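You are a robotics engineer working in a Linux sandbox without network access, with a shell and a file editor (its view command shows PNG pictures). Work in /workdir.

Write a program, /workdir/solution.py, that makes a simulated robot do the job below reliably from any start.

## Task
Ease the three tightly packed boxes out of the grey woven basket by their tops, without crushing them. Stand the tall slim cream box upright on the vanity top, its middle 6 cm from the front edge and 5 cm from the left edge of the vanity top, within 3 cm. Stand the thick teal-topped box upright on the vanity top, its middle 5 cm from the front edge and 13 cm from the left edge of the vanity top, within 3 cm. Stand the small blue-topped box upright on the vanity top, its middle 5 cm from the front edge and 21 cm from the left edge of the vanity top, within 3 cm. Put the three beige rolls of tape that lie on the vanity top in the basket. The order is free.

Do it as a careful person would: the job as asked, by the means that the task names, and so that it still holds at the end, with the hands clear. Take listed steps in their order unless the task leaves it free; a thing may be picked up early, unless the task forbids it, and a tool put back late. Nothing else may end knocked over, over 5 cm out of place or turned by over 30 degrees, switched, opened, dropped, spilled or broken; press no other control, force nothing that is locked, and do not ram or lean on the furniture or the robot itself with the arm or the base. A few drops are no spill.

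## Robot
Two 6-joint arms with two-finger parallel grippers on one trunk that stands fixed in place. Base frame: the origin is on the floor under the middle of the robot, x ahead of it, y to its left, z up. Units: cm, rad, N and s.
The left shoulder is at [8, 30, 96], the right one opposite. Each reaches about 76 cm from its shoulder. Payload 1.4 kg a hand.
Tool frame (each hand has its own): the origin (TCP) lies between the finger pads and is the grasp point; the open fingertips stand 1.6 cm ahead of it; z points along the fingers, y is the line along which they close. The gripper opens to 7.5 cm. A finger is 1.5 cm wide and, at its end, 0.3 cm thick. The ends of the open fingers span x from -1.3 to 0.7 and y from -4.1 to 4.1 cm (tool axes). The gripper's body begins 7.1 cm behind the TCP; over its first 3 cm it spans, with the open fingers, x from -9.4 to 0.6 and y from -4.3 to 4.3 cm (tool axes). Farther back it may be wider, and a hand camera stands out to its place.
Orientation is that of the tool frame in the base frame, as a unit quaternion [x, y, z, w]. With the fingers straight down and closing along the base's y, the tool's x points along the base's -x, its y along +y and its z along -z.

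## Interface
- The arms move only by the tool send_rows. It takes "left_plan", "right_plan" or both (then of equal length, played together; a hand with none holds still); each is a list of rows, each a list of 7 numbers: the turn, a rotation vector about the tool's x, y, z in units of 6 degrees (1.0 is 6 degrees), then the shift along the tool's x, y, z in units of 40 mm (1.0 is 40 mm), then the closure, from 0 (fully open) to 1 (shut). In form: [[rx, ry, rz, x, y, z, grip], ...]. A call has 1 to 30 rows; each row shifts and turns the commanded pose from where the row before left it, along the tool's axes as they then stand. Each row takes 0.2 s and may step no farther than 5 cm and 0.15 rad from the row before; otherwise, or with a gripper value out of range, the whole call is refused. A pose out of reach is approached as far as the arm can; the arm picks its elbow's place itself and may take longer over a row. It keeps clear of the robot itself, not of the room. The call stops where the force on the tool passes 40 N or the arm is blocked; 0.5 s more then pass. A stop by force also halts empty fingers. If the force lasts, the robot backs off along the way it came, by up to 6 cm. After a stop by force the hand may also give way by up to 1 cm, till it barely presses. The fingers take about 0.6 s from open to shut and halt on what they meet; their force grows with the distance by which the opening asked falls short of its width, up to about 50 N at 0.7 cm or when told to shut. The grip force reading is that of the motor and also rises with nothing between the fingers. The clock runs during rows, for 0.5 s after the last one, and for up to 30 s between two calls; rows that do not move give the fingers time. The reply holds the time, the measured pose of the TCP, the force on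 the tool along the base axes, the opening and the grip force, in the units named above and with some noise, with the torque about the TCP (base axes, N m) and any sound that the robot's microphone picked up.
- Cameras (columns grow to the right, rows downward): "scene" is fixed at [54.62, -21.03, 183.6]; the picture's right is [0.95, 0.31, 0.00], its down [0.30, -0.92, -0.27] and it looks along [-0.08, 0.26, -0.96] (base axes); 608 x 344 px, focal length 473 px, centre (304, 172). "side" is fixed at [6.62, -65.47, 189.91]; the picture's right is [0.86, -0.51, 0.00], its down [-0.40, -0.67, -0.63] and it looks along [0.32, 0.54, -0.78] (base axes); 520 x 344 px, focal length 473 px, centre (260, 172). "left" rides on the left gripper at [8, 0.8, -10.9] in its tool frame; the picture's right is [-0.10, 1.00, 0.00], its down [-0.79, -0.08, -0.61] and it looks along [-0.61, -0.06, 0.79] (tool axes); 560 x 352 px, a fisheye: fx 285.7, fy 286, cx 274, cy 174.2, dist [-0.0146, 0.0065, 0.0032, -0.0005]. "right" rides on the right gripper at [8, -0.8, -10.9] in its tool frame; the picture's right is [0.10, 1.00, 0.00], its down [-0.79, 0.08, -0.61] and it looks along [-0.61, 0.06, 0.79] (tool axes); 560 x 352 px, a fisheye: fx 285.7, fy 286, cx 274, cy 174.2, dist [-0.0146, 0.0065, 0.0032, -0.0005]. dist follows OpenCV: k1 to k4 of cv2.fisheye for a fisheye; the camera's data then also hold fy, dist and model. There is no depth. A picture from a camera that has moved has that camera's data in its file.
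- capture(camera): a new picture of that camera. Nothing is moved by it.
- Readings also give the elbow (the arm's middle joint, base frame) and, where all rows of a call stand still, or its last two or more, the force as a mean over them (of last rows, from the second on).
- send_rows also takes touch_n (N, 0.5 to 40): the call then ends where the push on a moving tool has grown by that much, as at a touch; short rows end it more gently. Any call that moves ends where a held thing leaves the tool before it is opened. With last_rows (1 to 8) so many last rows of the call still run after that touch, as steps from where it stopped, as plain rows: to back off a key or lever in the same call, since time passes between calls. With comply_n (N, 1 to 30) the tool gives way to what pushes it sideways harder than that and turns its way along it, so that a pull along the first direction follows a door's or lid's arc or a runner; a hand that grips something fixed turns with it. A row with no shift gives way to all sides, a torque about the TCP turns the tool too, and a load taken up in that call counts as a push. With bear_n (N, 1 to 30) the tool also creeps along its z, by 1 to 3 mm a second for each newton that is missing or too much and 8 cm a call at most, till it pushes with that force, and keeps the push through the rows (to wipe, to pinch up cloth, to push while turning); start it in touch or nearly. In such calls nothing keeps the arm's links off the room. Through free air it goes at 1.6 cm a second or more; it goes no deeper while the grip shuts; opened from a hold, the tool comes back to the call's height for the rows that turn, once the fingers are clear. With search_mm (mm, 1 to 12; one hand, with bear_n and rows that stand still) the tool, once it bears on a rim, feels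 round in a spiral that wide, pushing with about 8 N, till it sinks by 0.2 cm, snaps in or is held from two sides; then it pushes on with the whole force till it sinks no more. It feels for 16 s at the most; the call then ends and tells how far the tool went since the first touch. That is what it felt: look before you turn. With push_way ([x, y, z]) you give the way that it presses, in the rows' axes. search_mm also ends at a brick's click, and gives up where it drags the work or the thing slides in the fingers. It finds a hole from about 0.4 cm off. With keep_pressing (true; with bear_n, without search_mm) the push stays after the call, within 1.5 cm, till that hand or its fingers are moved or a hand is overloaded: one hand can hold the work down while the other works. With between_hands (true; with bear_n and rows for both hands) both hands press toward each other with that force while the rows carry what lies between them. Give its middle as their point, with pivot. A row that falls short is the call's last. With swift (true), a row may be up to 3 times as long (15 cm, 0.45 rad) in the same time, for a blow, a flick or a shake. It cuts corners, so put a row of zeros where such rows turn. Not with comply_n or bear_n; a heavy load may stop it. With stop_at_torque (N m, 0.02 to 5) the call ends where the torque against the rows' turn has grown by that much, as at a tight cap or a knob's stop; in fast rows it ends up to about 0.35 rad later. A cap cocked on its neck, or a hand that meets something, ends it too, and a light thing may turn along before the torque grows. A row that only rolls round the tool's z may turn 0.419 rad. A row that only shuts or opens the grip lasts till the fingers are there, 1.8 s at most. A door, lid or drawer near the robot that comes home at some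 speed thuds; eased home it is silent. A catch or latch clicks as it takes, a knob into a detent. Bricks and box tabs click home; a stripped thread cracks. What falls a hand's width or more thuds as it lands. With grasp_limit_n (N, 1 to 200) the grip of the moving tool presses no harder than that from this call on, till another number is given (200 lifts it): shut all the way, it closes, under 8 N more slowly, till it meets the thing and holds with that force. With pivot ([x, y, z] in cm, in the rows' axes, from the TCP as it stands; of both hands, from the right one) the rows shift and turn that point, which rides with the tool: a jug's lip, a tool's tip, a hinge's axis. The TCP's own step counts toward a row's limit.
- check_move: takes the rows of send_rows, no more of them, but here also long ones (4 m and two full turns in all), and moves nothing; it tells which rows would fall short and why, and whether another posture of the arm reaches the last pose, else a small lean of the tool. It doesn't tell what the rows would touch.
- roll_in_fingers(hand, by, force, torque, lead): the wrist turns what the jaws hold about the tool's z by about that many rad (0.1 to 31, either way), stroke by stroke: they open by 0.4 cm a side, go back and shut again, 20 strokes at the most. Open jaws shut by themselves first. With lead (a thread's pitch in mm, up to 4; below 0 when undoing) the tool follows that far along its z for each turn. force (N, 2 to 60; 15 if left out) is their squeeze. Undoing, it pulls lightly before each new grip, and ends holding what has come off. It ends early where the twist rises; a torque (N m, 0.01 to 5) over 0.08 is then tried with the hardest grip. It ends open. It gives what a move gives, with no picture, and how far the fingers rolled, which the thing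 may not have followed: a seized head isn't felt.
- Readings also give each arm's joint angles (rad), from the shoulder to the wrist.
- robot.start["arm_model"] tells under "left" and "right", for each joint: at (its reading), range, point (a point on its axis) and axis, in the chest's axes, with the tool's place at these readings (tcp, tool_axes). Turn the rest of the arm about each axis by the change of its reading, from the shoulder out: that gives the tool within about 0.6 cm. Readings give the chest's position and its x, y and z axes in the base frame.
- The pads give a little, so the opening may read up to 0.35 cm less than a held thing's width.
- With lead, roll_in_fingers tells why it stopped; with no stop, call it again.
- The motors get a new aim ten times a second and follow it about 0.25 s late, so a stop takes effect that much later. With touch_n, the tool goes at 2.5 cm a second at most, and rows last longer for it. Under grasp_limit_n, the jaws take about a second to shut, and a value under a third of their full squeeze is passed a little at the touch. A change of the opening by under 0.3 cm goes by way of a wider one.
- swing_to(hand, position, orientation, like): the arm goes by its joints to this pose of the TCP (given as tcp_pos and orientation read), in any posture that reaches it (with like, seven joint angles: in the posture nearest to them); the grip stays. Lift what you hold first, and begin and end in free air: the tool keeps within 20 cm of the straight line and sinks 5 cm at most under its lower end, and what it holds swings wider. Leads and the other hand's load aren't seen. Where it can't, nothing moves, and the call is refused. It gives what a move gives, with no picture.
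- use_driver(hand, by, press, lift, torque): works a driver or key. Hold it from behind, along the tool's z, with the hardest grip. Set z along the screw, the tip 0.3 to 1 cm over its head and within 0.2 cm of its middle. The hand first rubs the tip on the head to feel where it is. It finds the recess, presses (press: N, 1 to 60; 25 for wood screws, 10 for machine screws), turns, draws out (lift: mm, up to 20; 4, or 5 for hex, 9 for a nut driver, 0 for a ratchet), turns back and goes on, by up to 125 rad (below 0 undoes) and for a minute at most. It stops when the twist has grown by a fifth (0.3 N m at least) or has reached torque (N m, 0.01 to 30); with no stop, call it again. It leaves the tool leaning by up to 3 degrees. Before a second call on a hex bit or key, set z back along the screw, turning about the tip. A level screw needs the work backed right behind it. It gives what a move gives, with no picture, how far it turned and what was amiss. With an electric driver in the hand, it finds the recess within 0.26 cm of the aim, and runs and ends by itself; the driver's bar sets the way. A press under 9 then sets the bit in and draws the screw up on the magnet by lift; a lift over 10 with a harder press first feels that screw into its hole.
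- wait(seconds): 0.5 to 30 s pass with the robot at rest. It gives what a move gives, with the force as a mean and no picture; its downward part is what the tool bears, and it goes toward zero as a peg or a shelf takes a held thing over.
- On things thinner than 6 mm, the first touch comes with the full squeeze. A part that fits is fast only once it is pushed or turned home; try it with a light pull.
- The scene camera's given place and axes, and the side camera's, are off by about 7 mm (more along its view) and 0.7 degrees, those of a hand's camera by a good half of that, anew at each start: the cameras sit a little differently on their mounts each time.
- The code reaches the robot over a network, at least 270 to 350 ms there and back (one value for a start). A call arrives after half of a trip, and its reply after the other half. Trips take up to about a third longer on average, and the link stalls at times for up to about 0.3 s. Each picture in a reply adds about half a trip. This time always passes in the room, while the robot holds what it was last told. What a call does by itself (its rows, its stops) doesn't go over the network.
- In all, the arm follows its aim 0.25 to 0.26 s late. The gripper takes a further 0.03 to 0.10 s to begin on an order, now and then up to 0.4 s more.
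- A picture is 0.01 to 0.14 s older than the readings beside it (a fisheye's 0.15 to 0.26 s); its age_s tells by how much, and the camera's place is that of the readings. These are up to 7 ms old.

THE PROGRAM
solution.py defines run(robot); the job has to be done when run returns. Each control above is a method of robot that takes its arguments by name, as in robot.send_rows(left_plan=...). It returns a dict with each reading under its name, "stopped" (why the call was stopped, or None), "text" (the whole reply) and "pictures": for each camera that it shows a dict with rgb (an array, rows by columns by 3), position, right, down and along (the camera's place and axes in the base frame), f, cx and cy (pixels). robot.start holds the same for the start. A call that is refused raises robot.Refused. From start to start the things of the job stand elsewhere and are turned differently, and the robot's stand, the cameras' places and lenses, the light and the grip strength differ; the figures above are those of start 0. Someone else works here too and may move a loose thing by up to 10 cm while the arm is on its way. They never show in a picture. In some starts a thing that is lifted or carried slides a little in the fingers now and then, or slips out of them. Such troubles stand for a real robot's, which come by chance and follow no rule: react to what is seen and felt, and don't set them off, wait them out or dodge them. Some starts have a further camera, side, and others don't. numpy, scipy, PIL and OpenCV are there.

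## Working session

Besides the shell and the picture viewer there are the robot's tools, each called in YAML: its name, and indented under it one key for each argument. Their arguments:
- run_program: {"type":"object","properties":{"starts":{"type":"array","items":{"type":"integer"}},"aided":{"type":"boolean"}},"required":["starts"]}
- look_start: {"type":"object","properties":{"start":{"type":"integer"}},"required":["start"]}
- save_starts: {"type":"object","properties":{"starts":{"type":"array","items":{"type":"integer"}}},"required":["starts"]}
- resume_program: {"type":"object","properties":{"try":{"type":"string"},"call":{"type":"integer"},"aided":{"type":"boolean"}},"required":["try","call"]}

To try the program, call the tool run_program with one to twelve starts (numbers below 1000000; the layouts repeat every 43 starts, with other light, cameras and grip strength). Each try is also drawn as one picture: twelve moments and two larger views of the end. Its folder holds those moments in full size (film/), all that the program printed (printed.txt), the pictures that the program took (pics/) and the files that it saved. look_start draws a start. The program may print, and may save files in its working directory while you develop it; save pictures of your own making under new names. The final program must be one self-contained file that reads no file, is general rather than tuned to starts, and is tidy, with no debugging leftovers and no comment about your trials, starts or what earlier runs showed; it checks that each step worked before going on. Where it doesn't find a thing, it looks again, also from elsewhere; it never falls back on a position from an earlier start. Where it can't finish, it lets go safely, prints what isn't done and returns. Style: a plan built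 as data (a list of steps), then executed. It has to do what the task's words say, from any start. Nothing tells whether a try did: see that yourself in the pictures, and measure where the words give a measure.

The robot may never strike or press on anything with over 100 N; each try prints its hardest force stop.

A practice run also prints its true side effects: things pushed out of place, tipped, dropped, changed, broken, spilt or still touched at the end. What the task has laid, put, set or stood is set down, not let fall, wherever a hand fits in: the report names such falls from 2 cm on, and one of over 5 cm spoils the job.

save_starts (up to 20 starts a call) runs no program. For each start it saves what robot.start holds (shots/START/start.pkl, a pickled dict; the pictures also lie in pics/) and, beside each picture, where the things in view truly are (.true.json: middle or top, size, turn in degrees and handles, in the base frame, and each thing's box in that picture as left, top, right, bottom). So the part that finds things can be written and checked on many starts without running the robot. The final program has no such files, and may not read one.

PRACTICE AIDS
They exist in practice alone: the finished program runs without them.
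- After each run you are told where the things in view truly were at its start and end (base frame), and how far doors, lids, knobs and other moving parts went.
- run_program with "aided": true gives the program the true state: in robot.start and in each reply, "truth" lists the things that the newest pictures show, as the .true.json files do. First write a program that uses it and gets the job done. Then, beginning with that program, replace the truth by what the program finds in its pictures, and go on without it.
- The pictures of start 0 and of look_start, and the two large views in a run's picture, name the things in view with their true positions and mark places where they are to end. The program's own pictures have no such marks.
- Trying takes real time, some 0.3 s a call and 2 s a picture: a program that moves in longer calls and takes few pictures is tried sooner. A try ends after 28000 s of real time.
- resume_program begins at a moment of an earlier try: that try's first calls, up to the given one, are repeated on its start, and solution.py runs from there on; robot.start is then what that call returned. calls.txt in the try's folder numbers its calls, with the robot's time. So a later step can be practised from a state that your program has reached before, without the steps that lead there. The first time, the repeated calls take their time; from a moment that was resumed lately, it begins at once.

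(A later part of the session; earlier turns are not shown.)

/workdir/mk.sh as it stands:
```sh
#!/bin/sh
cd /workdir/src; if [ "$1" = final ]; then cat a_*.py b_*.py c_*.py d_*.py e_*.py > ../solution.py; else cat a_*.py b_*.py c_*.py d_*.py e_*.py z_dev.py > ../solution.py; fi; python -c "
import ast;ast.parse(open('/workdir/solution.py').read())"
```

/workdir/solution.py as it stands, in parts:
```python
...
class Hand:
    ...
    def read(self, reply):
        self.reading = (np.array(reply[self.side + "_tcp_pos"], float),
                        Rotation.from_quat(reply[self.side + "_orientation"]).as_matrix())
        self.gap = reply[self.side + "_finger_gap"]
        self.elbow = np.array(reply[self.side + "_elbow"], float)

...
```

```bash
cd /workdir; cat src/c_see.py
```

```text
# ---------------------------------------------------------------- pictures

def sample(image, uv):
    """The image's values at many pixel positions; zero outside it."""
    flat = np.nan_to_num(uv.reshape(-1, 2), nan=-99).clip(-99, 9999).astype(np.float32)
    padded = np.concatenate([flat, np.zeros((1024 - len(flat) % 1024, 2), np.float32)]).reshape(-1, 1024, 2)
    values = cv2.remap(image, padded, None, cv2.INTER_LINEAR, borderMode=cv2.BORDER_CONSTANT)
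    return values.reshape(-1, *image.shape[2:])[:len(flat)].reshape(*uv.shape[:-1], *image.shape[2:])


class View:
    """One picture with its lens, its camera's pose and its colour edges."""

    def __init__(self, picture):
        self.rgb = np.asarray(picture["rgb"])
        self.pose = (np.array(picture["position"], float),
                     nearest_rotation([picture["right"], picture["down"], picture["along"]]))
        self.focal = np.array([picture["f"], picture.get("fy", picture["f"])])
        self.centre = np.array([picture["cx"], picture["cy"]])
        self.fisheye = picture.get("dist") if picture.get("model") == "fisheye" else None
        self.free = np.ones(self.rgb.shape[:2], np.float32)   # zero where the hand is in the way
        image = cv2.GaussianBlur(np.sqrt(self.rgb.astype(np.float32) / 255 + 0.02), (0, 0), 0.9)
        image = np.dstack([image.mean(2), 1.5 * np.diff(image, axis=2)])
        self.gx = cv2.Sobel(image, cv2.CV_32F, 1, 0, scale=1 / 8)
        self.gy = cv2.Sobel(image, cv2.CV_32F, 0, 1, scale=1 / 8)
        xx, yy, xy = (self.gx ** 2).sum(2), (self.gy ** 2).sum(2), (self.gx * self.gy).sum(2)
        self.grain = max(float(np.sqrt(np.percentile(xx + yy, 35))), 0.0012)
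        lie = np.dstack([xx - yy, 2 * xy]) / (xx + yy + (4 * self.grain) ** 2)[..., None]
        self.lie = cv2.GaussianBlur(lie, (0, 0), 0.8)         # which way the edges run, and how clearly
        red, green, blue = cv2.split(np.log(cv2.GaussianBlur(self.rgb.astype(np.float32), (0, 0), 0.6) + 3))
        tint = np.dstack([green, red - green, blue - green])
        self.tint = tint - np.median(tint[::4, ::4], (0, 1))
        self.likenesses = {}

    def pixels(self, points, pose=None):
        eye, R = pose or self.pose
        v = (points - eye) @ R
        if self.fisheye is None:
            return self.centre + self.focal * v[..., :2] / v[..., 2:]
        r = np.hypot(v[..., 0], v[..., 1]) + 1e-9
        angle = np.arctan2(r, v[..., 2])
        bent = angle * np.polyval([*self.fisheye[::-1], 1], angle ** 2)
        return self.centre + self.focal * v[..., :2] * (bent / r)[..., None]

    def edges(self, points, directions, pose=None):
        """Where edge points show, and the edge's normal in the picture at each."""
        uv = self.pixels(points, pose)
        d = self.pixels(points + 0.02 * directions, pose) - uv
        d /= np.linalg.norm(d, axis=-1, keepdims=True) + 1e-12
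        return uv, np.stack([d[..., 1], -d[..., 0]], -1)

    def match(self, uv, normal):
        """From -1 to 1: how well the picture has edges with these normals at these places."""
        lie = sample(self.lie, uv)
        nx, ny = normal[..., 0], normal[..., 1]
        return (lie[..., 0] * (nx ** 2 - ny ** 2) + lie[..., 1] * 2 * nx * ny) * sample(self.free, uv)

    def nearest_edges(self, uv, normal, reach):
        """How far along its normal each point is from a fitting edge, and how clear that edge is."""
        steps = np.arange(-reach - 1, reach + 1.01, 0.5)
        along = np.c_[-normal[:, 1], normal[:, 0]]
        where = (uv[:, None, None] + steps[:, None, None] * normal[:, None, None]
                 + np.array([-1.5, 0, 1.5])[:, None] * along[:, None, None])
        gx, gy = sample(self.gx, where).mean(2), sample(self.gy, where).mean(2)
        across, lengthwise = (np.linalg.norm(gx * way[:, None, :1] + gy * way[:, None, 1:], axis=2)
                              for way in (normal, along))
        before, here, after = across[:, :-2], across[:, 1:-1], across[:, 2:]
        clear = np.maximum(here - 1.5 * lengthwise[:, 1:-1] - self.grain, 0)
        clear = clear / (clear + 5 * self.grain) * ((here > before) & (here >= after))
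        best = np.argmax(clear * np.exp(-(steps[1:-1] / reach) ** 2), 1)
        before, here, after, clear = (a[np.arange(len(uv)), best] for a in (before, here, after, clear))
        peak = np.clip(0.25 * (before - after) / np.minimum(before - 2 * here + after, -1e-9), -0.25, 0.25)
        return steps[1:-1][best] + peak, clear

    def fit(self, edges_of, x, doubt, reaches, blur=2.0):
        """Adjust the numbers x, zero but for their doubt, till edges_of(x) lie on the picture's edges."""
        doubt, unit = np.array(doubt, float), np.eye(len(x))
        for reach in reaches:
            uv, normal = edges_of(x)
            offset, clear = self.nearest_edges(uv, normal, reach)
            slope = np.stack([((edges_of(x + 0.01 * doubt * e)[0] - uv) * normal).sum(1) * 100 for e in unit], 1)
            step = np.zeros(len(x))
            for _ in range(5):
                weight = clear / (1 + ((offset - slope @ step) / (0.3 * reach)) ** 2) / blur ** 2
                firmness = slope.T @ (slope * weight[:, None]) + unit
                step = np.linalg.solve(firmness, slope.T @ (weight * offset) - x / doubt)
            x = x + step * doubt
        return x, doubt * np.sqrt(np.diag(np.linalg.inv(firmness)))

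    def visible(self, thing, others, spacing=4.0):
        """The thing's edges that this picture can show, in the thing's frame, and their share of its outline."""
        eye = self.pose[0]
        points, directions = outline(thing, eye, spacing * np.linalg.norm(thing.pos - eye) / self.focal[0])
        shown = self.shows(thing.place(points), [t for t in others if t.name != thing.name])
        points, directions = points[shown], directions[shown]
        cells = np.rint(self.pixels(thing.place(points)) / (0.6 * spacing))
        distinct = np.sort(np.unique(cells, axis=0, return_index=True)[1])
        return points[distinct], directions[distinct], shown.sum() / max(len(shown), 1)

    def shows(self, points, things):
        eye, R = self.pose
        shown = ((points - eye) @ R[:, 2] > 1) & (sample(self.free, self.pixels(points)) > 0.99)
        for thing in things:
            shown &= ~hides(thing, eye, points)
        return shown


def seen_half(thing):
    """Half the size that shows; the basket's size counts the bumps of its weave."""
    return thing.half - ([0.2, 0.07, 0.02] if thing.kind == "basket" else 0)


def hides(thing, eye, points):
    """Which points the thing hides from the eye."""
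    half = seen_half(thing) - 0.03
    if thing.kind == "vanity" and eye[2] < TOP + 0.8:
        half = half + 0.35 * UP
    slabs = [(-half, half)]
    if thing.kind == "basket":
        slabs = [(-half, np.where(e, BASKET_WALL - half, half)) for e in np.eye(3)]
        slabs += [(np.where(e, half - BASKET_WALL, -half), half) for e in np.eye(3)[:2]]
    origin, rays = thing.local(eye), (points - eye) @ thing.R + 1e-9
    end = 1 - 0.15 / np.linalg.norm(rays, axis=1)
    hidden = np.zeros(len(points), bool)
    for low, high in slabs:
        a, b = (low - origin) / rays, (high - origin) / rays
        near, far = np.minimum(a, b).max(1), np.maximum(a, b).min(1)
        if thing.kind == "roll":
            a, b = (rays[:, :2] ** 2).sum(1), rays[:, :2] @ origin[:2]
            root = np.sqrt(np.maximum(b * b - a * (origin[:2] @ origin[:2] - half[0] ** 2), 0))
            near, far = np.maximum(near, (-b - root) / a), np.minimum(far, (-b + root) / a)
        hidden |= (near < far) & (near < end) & (far > 0)
    return hidden


def outline(thing, eye, step):
    """Points and directions of the edges that the thing itself does not hide, in its own frame."""
    half, parts = seen_half(thing), []
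    if thing.kind == "roll":
        origin = thing.local(eye)
        face = half[2] if origin[2] > 0 else -half[2]
        for radius, z in ((half[0], face), (ROLL_HOLE, face), (half[0], -face)):
            a = np.linspace(0, 2 * np.pi, max(12, int(6.3 * radius / step)), endpoint=False)
            ring = np.c_[np.cos(a), np.sin(a), np.zeros(len(a))]
            parts.append((radius * ring + z * UP, np.cross(UP, ring)))
        spread = np.arccos(min(1.0, half[0] / (np.hypot(origin[0], origin[1]) + 1e-9)))
        for a in np.arctan2(origin[1], origin[0]) + np.array([-spread, spread]):
            rim = half[0] * np.array([np.cos(a), np.sin(a)])
            parts.append(segment([*rim, 0.2 - half[2]], [*rim, half[2] - 0.2], step))
    else:
        for axis, u, v in itertools.product(range(3), (-1, 1), (-1, 1)):
            middle, reach = np.roll([0, u, v], axis) * half, np.eye(3)[axis] * (half - 0.15)
            parts.append(segment(middle - reach, middle + reach, step))
    points, directions = join(parts)
    shown = ~hides(thing, eye, thing.place(points))
    return points[shown], directions[shown]


def lattice(*axes):
    """All combinations of values from -reach to reach, for pairs of reach and step."""
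    ranges = [np.arange(-round(reach / step), round(reach / step) + 1) * step for reach, step in axes]
    return np.stack(np.meshgrid(*ranges, indexing="ij"), -1).reshape(-1, len(axes))


def level_lattice(reach, step):
    """Shifts along the vanity top."""
    return lattice((reach, step), (reach, step), (0, 1))


# ---------------------------------------------------------------- the hand's camera

MOUNT = (np.array([8.0, 0.8, -10.91]),
         nearest_rotation([[-0.0982, 0.9952, 0.0], [-0.787, -0.0777, -0.6122], [-0.6092, -0.06, 0.7908]]))
# The left hand's open fingers as that camera has them, in the tool frame: inner and outer edge of each, and a slide.
FINGER_EDGES = [np.array(line) for line in (
    [[-4.07, 3.75, -3.23], [-2.8, 3.75, -1.04], [-1.73, 3.75, 0.7], [-0.74, 3.75, 1.8], [-0.18, 3.75, 1.86]],
    [[0.73, 3.91, 1.01], [0.74, 4.35, -1.41], [0.65, 5.94, -5.0], [0.53, 6.05, -6.95]],
    [[-4.65, -3.75, -4.44], [-2.93, -3.75, -1.9], [-1.58, -3.75, 0.07], [-0.41, -3.75, 1.36], [0.47, -3.75, 1.39]],
    [[0.74, -4.0, 0.97], [0.81, -4.37, -1.47], [0.89, -5.99, -5.58], [0.82, -6.05, -6.19]],
    [[0.66, 2.48, -6.4], [0.67, 0.44, -6.4]])]


def nudged(pose, change):
    return pose[0] + change[:3], turn(change[3:]) @ pose[1]


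def find_mount(view, side):
    """The camera's true pose on the hand, from how it shows the open fingers."""
    usual = mirrored(MOUNT[0], side), mirrored(MOUNT[1].T, side).T * [SIGN[side], 1, 1]
    lines = [mirrored(line, side) for line in FINGER_EDGES]
    points, directions = join([segment(a, b, 0.2) for line in lines for a, b in zip(line, line[1:])])
    shifts = lattice((1.3, 0.1), (1.0, 0.1), (1.4, 0.2))
    normal = view.edges(points[::2], directions[::2], usual)[1]
    scores = view.match(view.pixels(points[::2] - shifts[:, None], usual), normal).mean(1)
    change, _ = view.fit(lambda x: view.edges(points, directions, nudged(usual, x)),
                         np.r_[shifts[scores.argmax()], 0, 0, 0], [0.4] * 3 + [0.005] * 3, (4, 3, 2, 2), blur=1.0)
    return nudged(usual, change)


def mask_hand(view, hand):
    """Leave out of the view the hand itself and the lens's dark corners."""
    inward = np.array([0, (OPEN - hand.gap) / 2, 0])
    shapes = [np.r_[[[-5.5, 3.75, -5.6]], *FINGER_EDGES[:2], [[-4, 6.05, -7.6], [-7, 4, -9]]] - inward,
              np.r_[[[-5.5, -3.75, -5.6]], *FINGER_EDGES[2:4],
                    [[0.8, -6.05, -7], [-4, -6.05, -7.6], [-7, -4, -9]]] + inward,
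              np.array([[0.66, 6, -6.4], [0.66, 0.1, -6.4], [-5, 0.1, -7.5], [-5, 6, -7.5]]) - inward,
              np.array([[-1.4, 4.4, -9.5], [-1.4, 4.4, -7.1], [-1.4, -4.4, -7.1], [-1.4, -4.4, -9.5],
                        [-6, -4.4, -12], [-6, 4.4, -12]])]
    rows, columns = np.indices(view.free.shape)
    hidden = (np.hypot(columns - view.centre[0], rows - view.centre[1]) > 300).astype(np.uint8)
    for shape in shapes:
        rim = np.concatenate([np.linspace(a, b, 6) for a, b in zip(shape, np.roll(shape, -1, 0))])
        cv2.fillPoly(hidden, [np.round(view.pixels(mirrored(rim, hand.side), hand.mount)).astype(np.int32)], 1)
    hidden[[0, -1]] = hidden[:, [0, -1]] = 1
    view.free = 1 - cv2.dilate(hidden, np.ones((9, 9), np.uint8)).astype(np.float32)


def camera_pose(hand, change=np.zeros(6)):
    p, R = nudged(hand.pose, change)
    return p + R @ hand.mount[0], R @ hand.mount[1]


def correct(hand, change):
    hand.error = np.r_[hand.error[:3] + change[:3], turn_vector(turn(change[3:]) @ turn(hand.error[3:]))]


def in_room(parts):
    """The edges of things, each given in its own frame, together in the room's frame."""
    return join([(thing.place(points), directions @ thing.R.T) for thing, points, directions in parts])


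def room_edges(view, things):
    """All visible edges of these things, in the room's frame."""
    return in_room([(thing, *view.visible(thing, things)[:2]) for thing in things])


def first_bearing(hand, view, things):
    """Find the hand's error roughly, while nothing is known of it."""
    points, directions = (part[::2] for part in room_edges(view, things))
    eye, R = view.pose
    best = (-1.0, None)
    for depth, spin in lattice((1.5, 1.5), (0.09, 0.03)):
        spins = turn(lattice((0.15, 0.007), (0.15, 0.007)) @ R[:, :2].T) @ turn(spin * R[:, 2])
        place = eye + depth * R[:, 2]
        normal = view.edges(points, directions, (place, turn(spin * R[:, 2]) @ R))[1]
        scores = view.match(view.pixels((points - place) @ spins + eye), normal).mean(1)
        if scores.max() > best[0]:
            best = (scores.max(), place, spins[scores.argmax()])
    _, place, spin = best
    p = hand.pose[0]
    correct(hand, np.r_[place - p - spin @ (eye - p), turn_vector(spin)])
    view.pose = camera_pose(hand)


def edges_in_view(view, things, blockers=()):
    """Each thing that the view should show, with its visible edges."""
    parts = [(thing, *view.visible(thing, [*things, *blockers])[:2]) for thing in things]
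    return [part for part in parts if len(part[1]) >= 12]


def align(view, parts, pose_of, change, doubt, target=None):
    """Fit the camera's pose, pose_of(change), and the things' poses to the picture.

    Gives the change, or None if nothing fits, and for each thing how well its edges were found.
    """
    def edges_of(x):
        moved = [(thing.at(thing.pos + [dx, dy, 0], about(2, dyaw) @ thing.R), points, directions)
                 for (thing, points, directions), (dx, dy, dyaw) in zip(parts, x[6:].reshape(-1, 3))]
        return view.edges(*in_room(moved), pose_of(x[:6]))

    x, doubts = [change], [np.repeat(doubt, 3)]
    shifts = level_lattice(1.5, 0.1)
    far = np.linalg.norm(shifts, axis=1)
    for thing, points, directions in parts:
        shift, spread = np.zeros(3), thing.doubt
        if len(points) >= 30 and (thing.name == target or thing.doubt > 0.45):
            normal = view.edges(thing.place(points), directions @ thing.R.T, pose_of(change))[1]
            uv = view.pixels(thing.place(points) + shifts[:, None], pose_of(change))
            scores = view.match(uv, normal).mean(1) - 0.05 * far
            if scores.max() > max(0.3, scores[far < 0.15].max() + 0.05):
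                shift, spread = shifts[scores.argmax()], max(spread, 1.5 * far[scores.argmax()])
        x.append(shift)
        doubts.append([spread, spread, 1e-4 if thing.is_round else 0.1 * spread])
    reaches = (2.5, 2, 1.5, 1.5) if view.fisheye is None else (6, 4, 3, 2, 2)
    x, left = view.fit(edges_of, np.concatenate(x), np.concatenate(doubts), reaches)
    found = np.split(view.match(*edges_of(x)), np.cumsum([len(points) for _, points, _ in parts])[:-1])
    scores = {thing.name: part.sum() / (len(part) + 8) for (thing, _, _), part in zip(parts, found)}
    if np.concatenate(found).mean() < 0.3:
        return None, dict.fromkeys(scores, 0.0)
    for (thing, _, _), (dx, dy, dyaw), spread in zip(parts, x[6:].reshape(-1, 3), left[6:].reshape(-1, 3)):
        if scores[thing.name] > 0.3:
            thing.pos, thing.R = thing.pos + [dx, dy, 0], about(2, dyaw) @ thing.R
            thing.doubt = max(0.15, spread[:2].max())
    return x[:6], scores


def rough_change(hand, view, parts, usual, spread):
    """The shift of the hand, and its turn about the line of sight, that best lay the things' edges on the picture."""
    points, directions = (column[::2] for column in in_room(parts))
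    shifts = lattice((2.0, 0.1), (2.0, 0.1), (1.2, 0.4)) @ view.pose[1].T
    best = (-np.inf, None)
    for spin in (0.0, -0.04, 0.04) if spread > 0.5 else (0.0,):
        change = usual + np.r_[0, 0, 0, spin * view.pose[1][:, 2]]
        pose = camera_pose(hand, change)
        found = view.match(view.pixels(points - shifts[:, None], pose), view.edges(points, directions, pose)[1])
        cost = 0.02 * (((usual[:3] + shifts) / spread) ** 2).sum(1) + 0.4 * abs(spin)
        scores = found.sum(1) / (len(points) + 25) - cost
        best = max(best, (scores.max(), change + np.r_[shifts[scores.argmax()], 0, 0, 0]), key=lambda pair: pair[0])
    return best[1]


def register(hand, view, things, blockers=(), target=None):
    """Match a picture of the hand's camera to the things; correct the hand's error and their poses."""
    blockers = [*blockers, hand.load] if hand.held else blockers
    parts = edges_in_view(view, things, blockers)
    if not parts:
        return {}
    last, hand.error = hand.error, hand.usual_error(hand.pose)
    spread = 0.3 + 0.03 * min([30, *(apart(hand.pose, seen) for seen, _ in hand.sightings)])
    change = rough_change(hand, view, parts, last - hand.error, spread)
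    view.pose = camera_pose(hand, change)
    parts = edges_in_view(view, things, blockers) or parts
    change, scores = align(view, parts, lambda x: camera_pose(hand, x), change, (spread, spread / 30), target)
    if change is None:
        hand.error = last
    else:
        correct(hand, change)
        hand.sightings.append((hand.pose, hand.error))
    view.pose = camera_pose(hand)
    return scores


def slide_of(view, box, down):
    """How far a held box has slid down. Its near face is plain, so its top is at the lowest edge across that."""
    corner = box.half * [np.sign(box.local(view.pose[0])[0]), 0.55, 1]
    rim = box.place(np.linspace(corner, corner * [1, -1, 1], 7))
    slides = np.arange((TIP - rim[3]) @ down + 1.0, -1.0, -0.05)
    uv = view.pixels(rim + slides[:, None, None] * down)
    strength = np.linalg.norm((sample(view.gy, uv) * sample(view.free, uv)[..., None]).mean(1), axis=1)
    edges = np.flatnonzero((strength[:-1] > 0.025) & (strength[:-1] >= strength[1:]))
    return slides[edges[0]] if len(edges) else 0.0


def register_load(hand, view, things):
    """Find how the held thing lies now: it can slide and swivel between the pads, and lean a little."""
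    view, down = copy.copy(view), -hand.pose[1][2] * [1, 0, 1]
    view.pose, blockers = hand.mount, [hand.in_tool_frame(thing) for thing in things]
    held, axes = hand.held, np.array([down, np.cross(down, [0, 1, 0]), [0, 1, 0]])
    if held.kind == "box":
        held = held.at(held.pos + slide_of(view, held, down) * down)

    def moved(x):
        """The thing shifted down, ahead and aside, leant and swivelled."""
        spin = turn(x[3:] @ axes[1:])
        return held.at(spin @ held.pos + x[:3] @ axes, spin @ held.R)

    def search(guesses, shifts):
        best = (-np.inf, guesses[0])
        for x in guesses:
            thing, tries = moved(x), x + np.pad(shifts, ((0, 0), (0, 2)))
            points, directions, _ = view.visible(thing, blockers, 6.0)
            if len(points) >= 15:
                normal = view.edges(thing.place(points), directions @ thing.R.T)[1]
                found = view.match(view.pixels(thing.place(points) + (shifts @ axes)[:, None]), normal)
                scores = found.sum(1) / (len(points) + 15) - np.abs(tries) @ [0.1, 0.08, 0.1, 0.5, 0.8]
                best = max(best, (scores.max(), tries[scores.argmax()]), key=lambda pair: pair[0])
        return best

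    _, rough = search(lattice(*[(0, 1)] * 3, (0.05, 0.01), (0, 1)), lattice((0, 1), (0.4, 0.2), (0.25, 0.05)))
    swivels = rough * [0, 0, 1, 1, 0] + lattice(*[(0, 1)] * 4, (0.4, 0.05))
    score, rough = search(swivels, lattice((1.0, 0.08), (1.2, 0.2), (0, 1)))
    if score < 0.25:
        return
    points, directions, _ = view.visible(moved(rough), blockers)

    def edges_of(x):
        thing = moved(rough + x)
        return view.edges(thing.place(points), directions @ thing.R.T)

    x, _ = view.fit(edges_of, np.zeros(5), [0.3, 0.2, 0.1, 0.015, 0.01], (3, 2, 2))
    if view.match(*edges_of(x)).mean() > 0.28:
        hand.held = moved(rough + x)


# ---------------------------------------------------------------- the fixed cameras

def mask_arm(view, hand):
    """Leave the forearm and the hand out of a fixed camera's view."""
    p, R = hand.pose
    balls = loaded_balls(hand, hand.gap, hand.held)
    forearm = np.linspace(p - R @ WRIST_TO_TCP, hand.elbow, 12)
    points, radii = np.r_[p + balls[:, :3] @ R.T, forearm], np.r_[balls[:, 3] + 1.2, np.full(12, 6.0)]
    sizes = radii * view.focal[0] / np.linalg.norm(points - view.pose[0], axis=1)
    for (u, v), size in zip(view.pixels(points).clip(-999, 9999), sizes):
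        cv2.circle(view.free, (int(u), int(v)), int(size) + 1, 0.0, -1)


def bring_in_line(view, things):
    """Correct a fixed camera's pose so that it shows the things where they are taken to be. Gives the fit."""
    points, directions = room_edges(view, things)
    if len(points) < 40:
        return 0.0
    shifts = level_lattice(4, 0.2)
    scores = view.match(view.pixels(points - shifts[:, None]), view.edges(points, directions)[1]).mean(1)
    change, _ = view.fit(lambda x: view.edges(points, directions, nudged(view.pose, x)),
                         np.r_[shifts[scores.argmax()], 0, 0, 0], [1.5] * 3 + [0.01] * 3, (3, 2, 2, 1.5), blur=1.0)
    view.pose = nudged(view.pose, change)
    return view.match(*view.edges(points, directions)).mean()


def refine(view, things):
    """Correct the things' poses by a fixed camera's picture."""
    if parts := edges_in_view(view, things):
        align(view, parts, lambda x: nudged(view.pose, x), np.zeros(6), (0.05, 0.0005))
```

```bash
cd /workdir; cat src/d_find.py; awk 'length>120' solution.py | head; python -m pyflakes solution.py 2>&1 | head; python - <<'EOF'
import ast,re
s=open('/workdir/solution.py').read()
t=ast.parse(s)
names=set()
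for n in ast.walk(t):
    if isinstance(n,(ast.FunctionDef,ast.ClassDef)): names.add(n.name)
for n in t.body:
    if isinstance(n,ast.Assign):
        for x in ast.walk(n):
            if isinstance(x,ast.Name) and isinstance(x.ctx,ast.Store): names.add(x.id)
for n in sorted(names):
    if len(re.findall(r'\b'+n+r'\b',s))<2: print('unused',n)
EOF
```

```text
# ---------------------------------------------------------------- finding things

# The colour of a thing's top against the picture's usual colour, and how far it may differ:
# brightness, red and blue, as logarithms.
TINTS = {"cream": ((0.6, -0.06, 0.02), (0.3, 0.09, 0.09)),
         "teal": ((0.2, -0.85, 0.14), (0.4, 0.3, 0.12)),
         "blue": ((-0.1, -0.4, 0.55), (0.5, 0.3, 0.25)),
         "roll": ((0.48, 0.02, -0.1), (0.3, 0.08, 0.08)),
         "basket": ((-0.8, -0.12, 0.12), (0.6, 0.1, 0.1))}
# What rises across the top's front edge (the doors are bluer) and across its left edge (the sealant is
# lighter, the tiles are redder): the part of the colour, over what distance either way, and by how much.
BEYOND_THE_TOP = ([(2, 0.5, 0.2)], [(0, 0.3, 0.5), (1, 1.5, 0.15)])
# The least evidence for a thing to count as found, and the most for it to count as gone.
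FOUND = {"box": 0.33, "basket": 0.27, "roll": 0.45, "askew": 0.4, "stacked": 0.58}
GONE = 0.17


def model(name):
    """The named thing, standing on the vanity top."""
    kind = "box" if name in BOXES else name.split()[0]
    size = BOXES.get(name, BASKET if kind == "basket" else ROLL)
    return Thing(name, kind, size, [0, 0, TOP + size[2] / 2])


def fallen_rolls(name):
    """The other ways that a roll may come to rest: on its edge, on top of another roll, or leaning on something."""
    roll = model(name)
    leans = [about(2, side) @ about(0, tilt) for side in (0, np.pi) for tilt in np.radians([20, 30, 40, 55, 72])]
    return [roll.resting(TOP, about(0, np.pi / 2)), roll.standing(roll.top), *(roll.resting(TOP, R) for R in leans)]


def likeness(view, thing):
    """From 0 to 1: how much each pixel has the colour of the thing's top."""
    key = thing.name.split()[0]
    if key not in view.likenesses:
        colour, spread = TINTS[key]
        view.likenesses[key] = np.exp(-0.5 * (((view.tint - colour) / spread) ** 2).sum(2)).astype(np.float32)
    return view.likenesses[key]


def marks(thing):
    """Points on the thing's top, and points just off it, in its own frame."""
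    x, y, z = thing.half
    a = np.arange(16) * np.pi / 8
    ring = np.c_[np.cos(a), np.sin(a)]
    if thing.on_edge:
        tread = [(*(x * point), side * z) for point in ring[2:7] for side in (-0.5, 0.5)]
        return np.array(tread), np.insert(ring * (x + 1.3), 1, 0.0, axis=1)
    if thing.kind == "roll":
        on, off = ring * (x + ROLL_HOLE) / 2, np.r_[ring * 0.4 * ROLL_HOLE, ring * (x + 1)]
    else:
        on = lattice((x - 0.5, (x - 0.5) / 3), (y - 0.4, (y - 0.4) / 2))
        off = ring / np.abs(ring).max(1, keepdims=True) * [x + 0.9, y + 0.9]
    return [np.c_[points, np.full(len(points), z)] for points in (on, off)]


def evidence(views, group, others, shifts, colourless=0.2):
    """How much of the things' edges and colours the pictures show at each shift, and how much they could show.

    Edges without the right colour count by the share colourless.
    """
    shown, showable = np.zeros(len(shifts)), 0.0
    for view, thing in itertools.product(views, group):
        blockers = [other for other in [*group, *others] if other.name != thing.name]
        points, directions, share = view.visible(thing, blockers, 3.0)
        if len(points) < 8:
            continue
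        normal = view.edges(thing.place(points), directions @ thing.R.T)[1]
        score = view.match(view.pixels(thing.place(points) + shifts[:, None]), normal).mean(1)
        top = thing.place(marks(thing)[0])
        top = top[view.shows(top, blockers)]
        if len(top) >= 5 and view.pose[0][2] > thing.top + 5:
            colour = sample(likeness(view, thing), view.pixels(top + shifts[:, None])).mean(1)
            score = score * np.clip(colourless + 1.3 * colour, 0, 1)
        elif view.fisheye is None or thing.kind == "roll":
            continue
        shown, showable = shown + share * score, showable + share
    return shown, showable


def best_near(views, group, others, reach, step, turns):
    """Shift the things together, and turn them about the first, to where they fit best.

    Gives a figure to compare fits by, the evidence, and the things.
    """
    shifts = level_lattice(reach, step)
    best = (-np.inf, 0.0, group)
    for spin in about(2, np.radians(turns)):
        turned = [thing.at(group[0].pos + spin @ (thing.pos - group[0].pos), spin @ thing.R) for thing in group]
        shown, showable = evidence(views, turned, others, shifts)
        i = shown.argmax()
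        if shown[i] - 0.2 * showable > best[0]:
            best = (shown[i] - 0.2 * showable, shown[i] / (showable + 0.1), [t.at(t.pos + shifts[i]) for t in turned])
    return best


def around(centre, reach):
    """Spots to search."""
    return level_lattice(reach, 0.6) + centre


def proposals(views, thing, others, spots, count):
    """The poses over these spots at which the pictures have most of the thing's colour and shape."""
    spots = spots * [1, 1, 0] + thing.pos[2] * UP
    for other in others:
        if thing.kind in (other.kind, "roll") and other.top > thing.foot + 0.3:
            inside = box_distance(other.local(spots)[:, :2], other.half[:2] * (0.7 if other.kind == "roll" else 1))
            spots = spots[inside > 0.5 * thing.half[1]]
    spins = about(2, np.radians([0.0] if thing.is_round else np.arange(-90, 90, 15))) @ thing.R
    scores = np.zeros((len(spins), len(spots)))
    for view in views:
        like = likeness(view, thing) * view.free
        for other in others:
            if other.kind == "box":
                cv2.fillConvexPoly(like, cv2.convexHull(view.pixels(other.place(other.skin())).astype(np.int32)), 0.3)
        for i, spin in enumerate(spins):
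            for points, weight in zip(marks(thing), (1.0, -0.7)):
                scores[i] += weight * sample(like, view.pixels(spots[:, None] + points @ spin.T)).mean(1)
    for _ in range(min(count, len(spots))):
        i, j = np.unravel_index(scores.argmax(), scores.shape)
        yield thing.at(spots[j], spins[i])
        scores[:, np.linalg.norm(spots - spots[j], axis=1) < 2.0] = -9


def seek(views, group, others, spots):
    """Search the spots for things that go with the first of them. Gives the evidence and the things."""
    lead, fits = group[0], [(-np.inf, 0.0, group)]
    others = [other for other in others if all(other.name != thing.name for thing in group)]
    for guess in proposals(views, lead, others, spots, 6):
        spin = about(2, (guess.yaw - lead.yaw + np.pi / 2) % np.pi - np.pi / 2)
        moved = [thing.at(guess.pos + spin @ (thing.pos - lead.pos), spin @ thing.R) for thing in group]
        fit = best_near(views, moved, others, 1.6, 0.2, [0.0] if lead.is_round else np.arange(-12, 13, 3.0))
        skin = fit[2][0].place(lead.skin())
        if not lead.is_askew or all(other.distance(skin).min() > -0.5 for other in others):
            fits.append(fit)
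    return max(fits, key=lambda fit: fit[0])[1:]


def seek_likeliest(views, guesses, world, spots):
    """Search the spots for a thing that may rest in any of these ways. Gives it, or None if it does not show."""
    best = (0.0, None)
    for guess in guesses:
        places = spots * [1, 1, 0] + guess.pos[2] * UP
        if guess.is_askew and abs(guess.R[2, 2]) > 0.1:   # it needs something to rest on
            places = places[world.clearance(places) < guess.half[0]]
        score, (thing,) = seek(views, [guess], world, places)
        needed = FOUND["stacked" if guess.is_stacked else "askew" if guess.is_askew else guess.kind]
        best = max(best, (score - needed, thing), key=lambda pair: pair[0])
    return best[1]


def is_gone(views, thing, others):
    """Whether the pictures show that the thing is not where it is taken to be. A roll may lie in the hand's shadow."""
    shifts = level_lattice(2.4, 0.15)
    shown, showable = evidence(views, [thing], others, shifts, 0.45 if thing.kind == "roll" else 0.2)
    here = shown[np.linalg.norm(shifts, axis=1) < 0.8].max()
    return showable > 0.4 and here < max(GONE * showable, 0.7 * shown.max())


def beige_in_basket(view, world):
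    """How many square cm of the basket's opening have the colour of a roll rather than the basket's."""
    basket, step = world["basket"], 0.3
    x, y, z = basket.half - [1.0, 1.0, BASKET_WALL]
    opening = basket.place(lattice((x, step), (y, step), (0, 1)) + z * UP)
    tint = sample(view.tint, view.pixels(opening[view.shows(opening, world.without("basket"))]))
    from_roll, from_basket = (np.linalg.norm((tint - TINTS[key][0])[:, 1:], axis=1) for key in ("roll", "basket"))
    return step ** 2 * np.sum((from_roll < from_basket) & (tint[:, 0] > -0.3))


def packed(order, teal):
    """The basket with the boxes side by side in it in this order, around the teal one. That comes first."""
    widths = np.array([BOXES[name][1] for name in order]) + 0.25
    across = dict(zip(order, np.cumsum(widths) - widths / 2 - widths.sum() / 2), basket=0.0)
    group = [model(name) for name in ("teal", "cream", "blue", "basket")]
    heights = {thing.name: thing.half[2] - teal.half[2] - BASKET_WALL * (thing.kind == "basket") for thing in group}
    return [thing.at(teal.place(np.array([0, across[thing.name] - across["teal"], heights[thing.name]])), teal.R)
            for thing in group]


def seek_basket(view):
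    """Search all that the arm can reach for the packed basket. Gives the evidence and the things."""
    teal = model("teal")
    teal.pos[2] += BASKET_WALL
    guesses = [best_near([view], [guess], [], 1.6, 0.2, np.arange(-12, 13, 4.0))
               for guess in proposals([view], teal, [], around([62.0, 0.0, TOP], 42), 3)]
    teal = max(guesses, key=lambda fit: fit[0])[2][0]
    fits = [best_near([view], packed(order, teal), [], 3.0, 0.3, np.arange(-90, 90, 6.0))
            for order in itertools.permutations(BOXES)]
    _, score, group = best_near([view], max(fits, key=lambda fit: fit[0])[2], [], 0.6, 0.1, np.arange(-4, 4.1, 1.0))
    return score, group


def vanity_edge(vanity, eye, axis):
    """Points on the outline of the rounded front edge (axis 0) or on the joint with the wall (axis 1)."""
    x, y, z = vanity.half
    if axis == 1:
        return vanity.place(segment([2 - x, y - WALL_JOINT, z], [30 - x, y - WALL_JOINT, z], 0.6)[0])
    centre = np.array([NOSE - x, NOSE - z])
    to_eye = vanity.local(eye)[::2] - centre
    grazing = np.arctan2(to_eye[1], to_eye[0]) + np.arccos(min(1.0, NOSE / np.linalg.norm(to_eye)))
    nose = centre + NOSE * np.array([np.cos(grazing), np.sin(grazing)])
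    return vanity.place(segment([nose[0], y - 50, nose[1]], [nose[0], y - 2, nose[1]], 0.6)[0])


def seek_vanity(views, things):
    """Find the front edge and the joint with the wall by their change of colour. Gives the evidence and the top."""
    spots = np.array([thing.pos for thing in things])
    vanity, scores = vanity_at(spots[:, 0].min() - 7, spots[:, 1].max() + 15), [0.0, 0.0]
    for reach, (axis, outward) in itertools.product((11.0, 2.0), enumerate(np.diag([-1.0, 1.0, 0.0])[:2])):
        shifts = np.arange(-reach, reach, 0.1)[:, None] * outward
        shown, showable = 0.0, 15
        for view in views:
            points = vanity_edge(vanity, view.pose[0], axis) + shifts[:, None]
            free = view.shows(points.reshape(-1, 3), things).reshape(len(shifts), -1)
            free &= (view.pose[0] - points) @ outward > 12 if axis == 0 else True
            for channel, width, rise in BEYOND_THE_TOP[axis]:
                inside, beyond = (sample(view.tint, view.pixels(points + way * outward))[..., channel]
                                  for way in (-width, width))
                shown = shown + (np.clip((beyond - inside) / rise, -1, 1) * free).sum(1) / len(BEYOND_THE_TOP[axis])
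            showable = showable + free.sum(1)
        best = np.argmax(shown / showable)
        vanity, scores[axis] = vanity.at(vanity.pos + shifts[best]), np.max(shown / showable)
    return min(scores), vanity
python3.13: No module named pyflakes
unused __getitem__
unused __iter__
```

```bash
cd /workdir; ./mk.sh final; cmp solution.py bak/solution9.py && echo same; tail -5 solution.py
```

```text
same
    except Trouble as trouble:
        print("giving up:", trouble)
    for step in PLAN:
        if job.world is None or not step.is_done(job):
            print("not done:", step)
```

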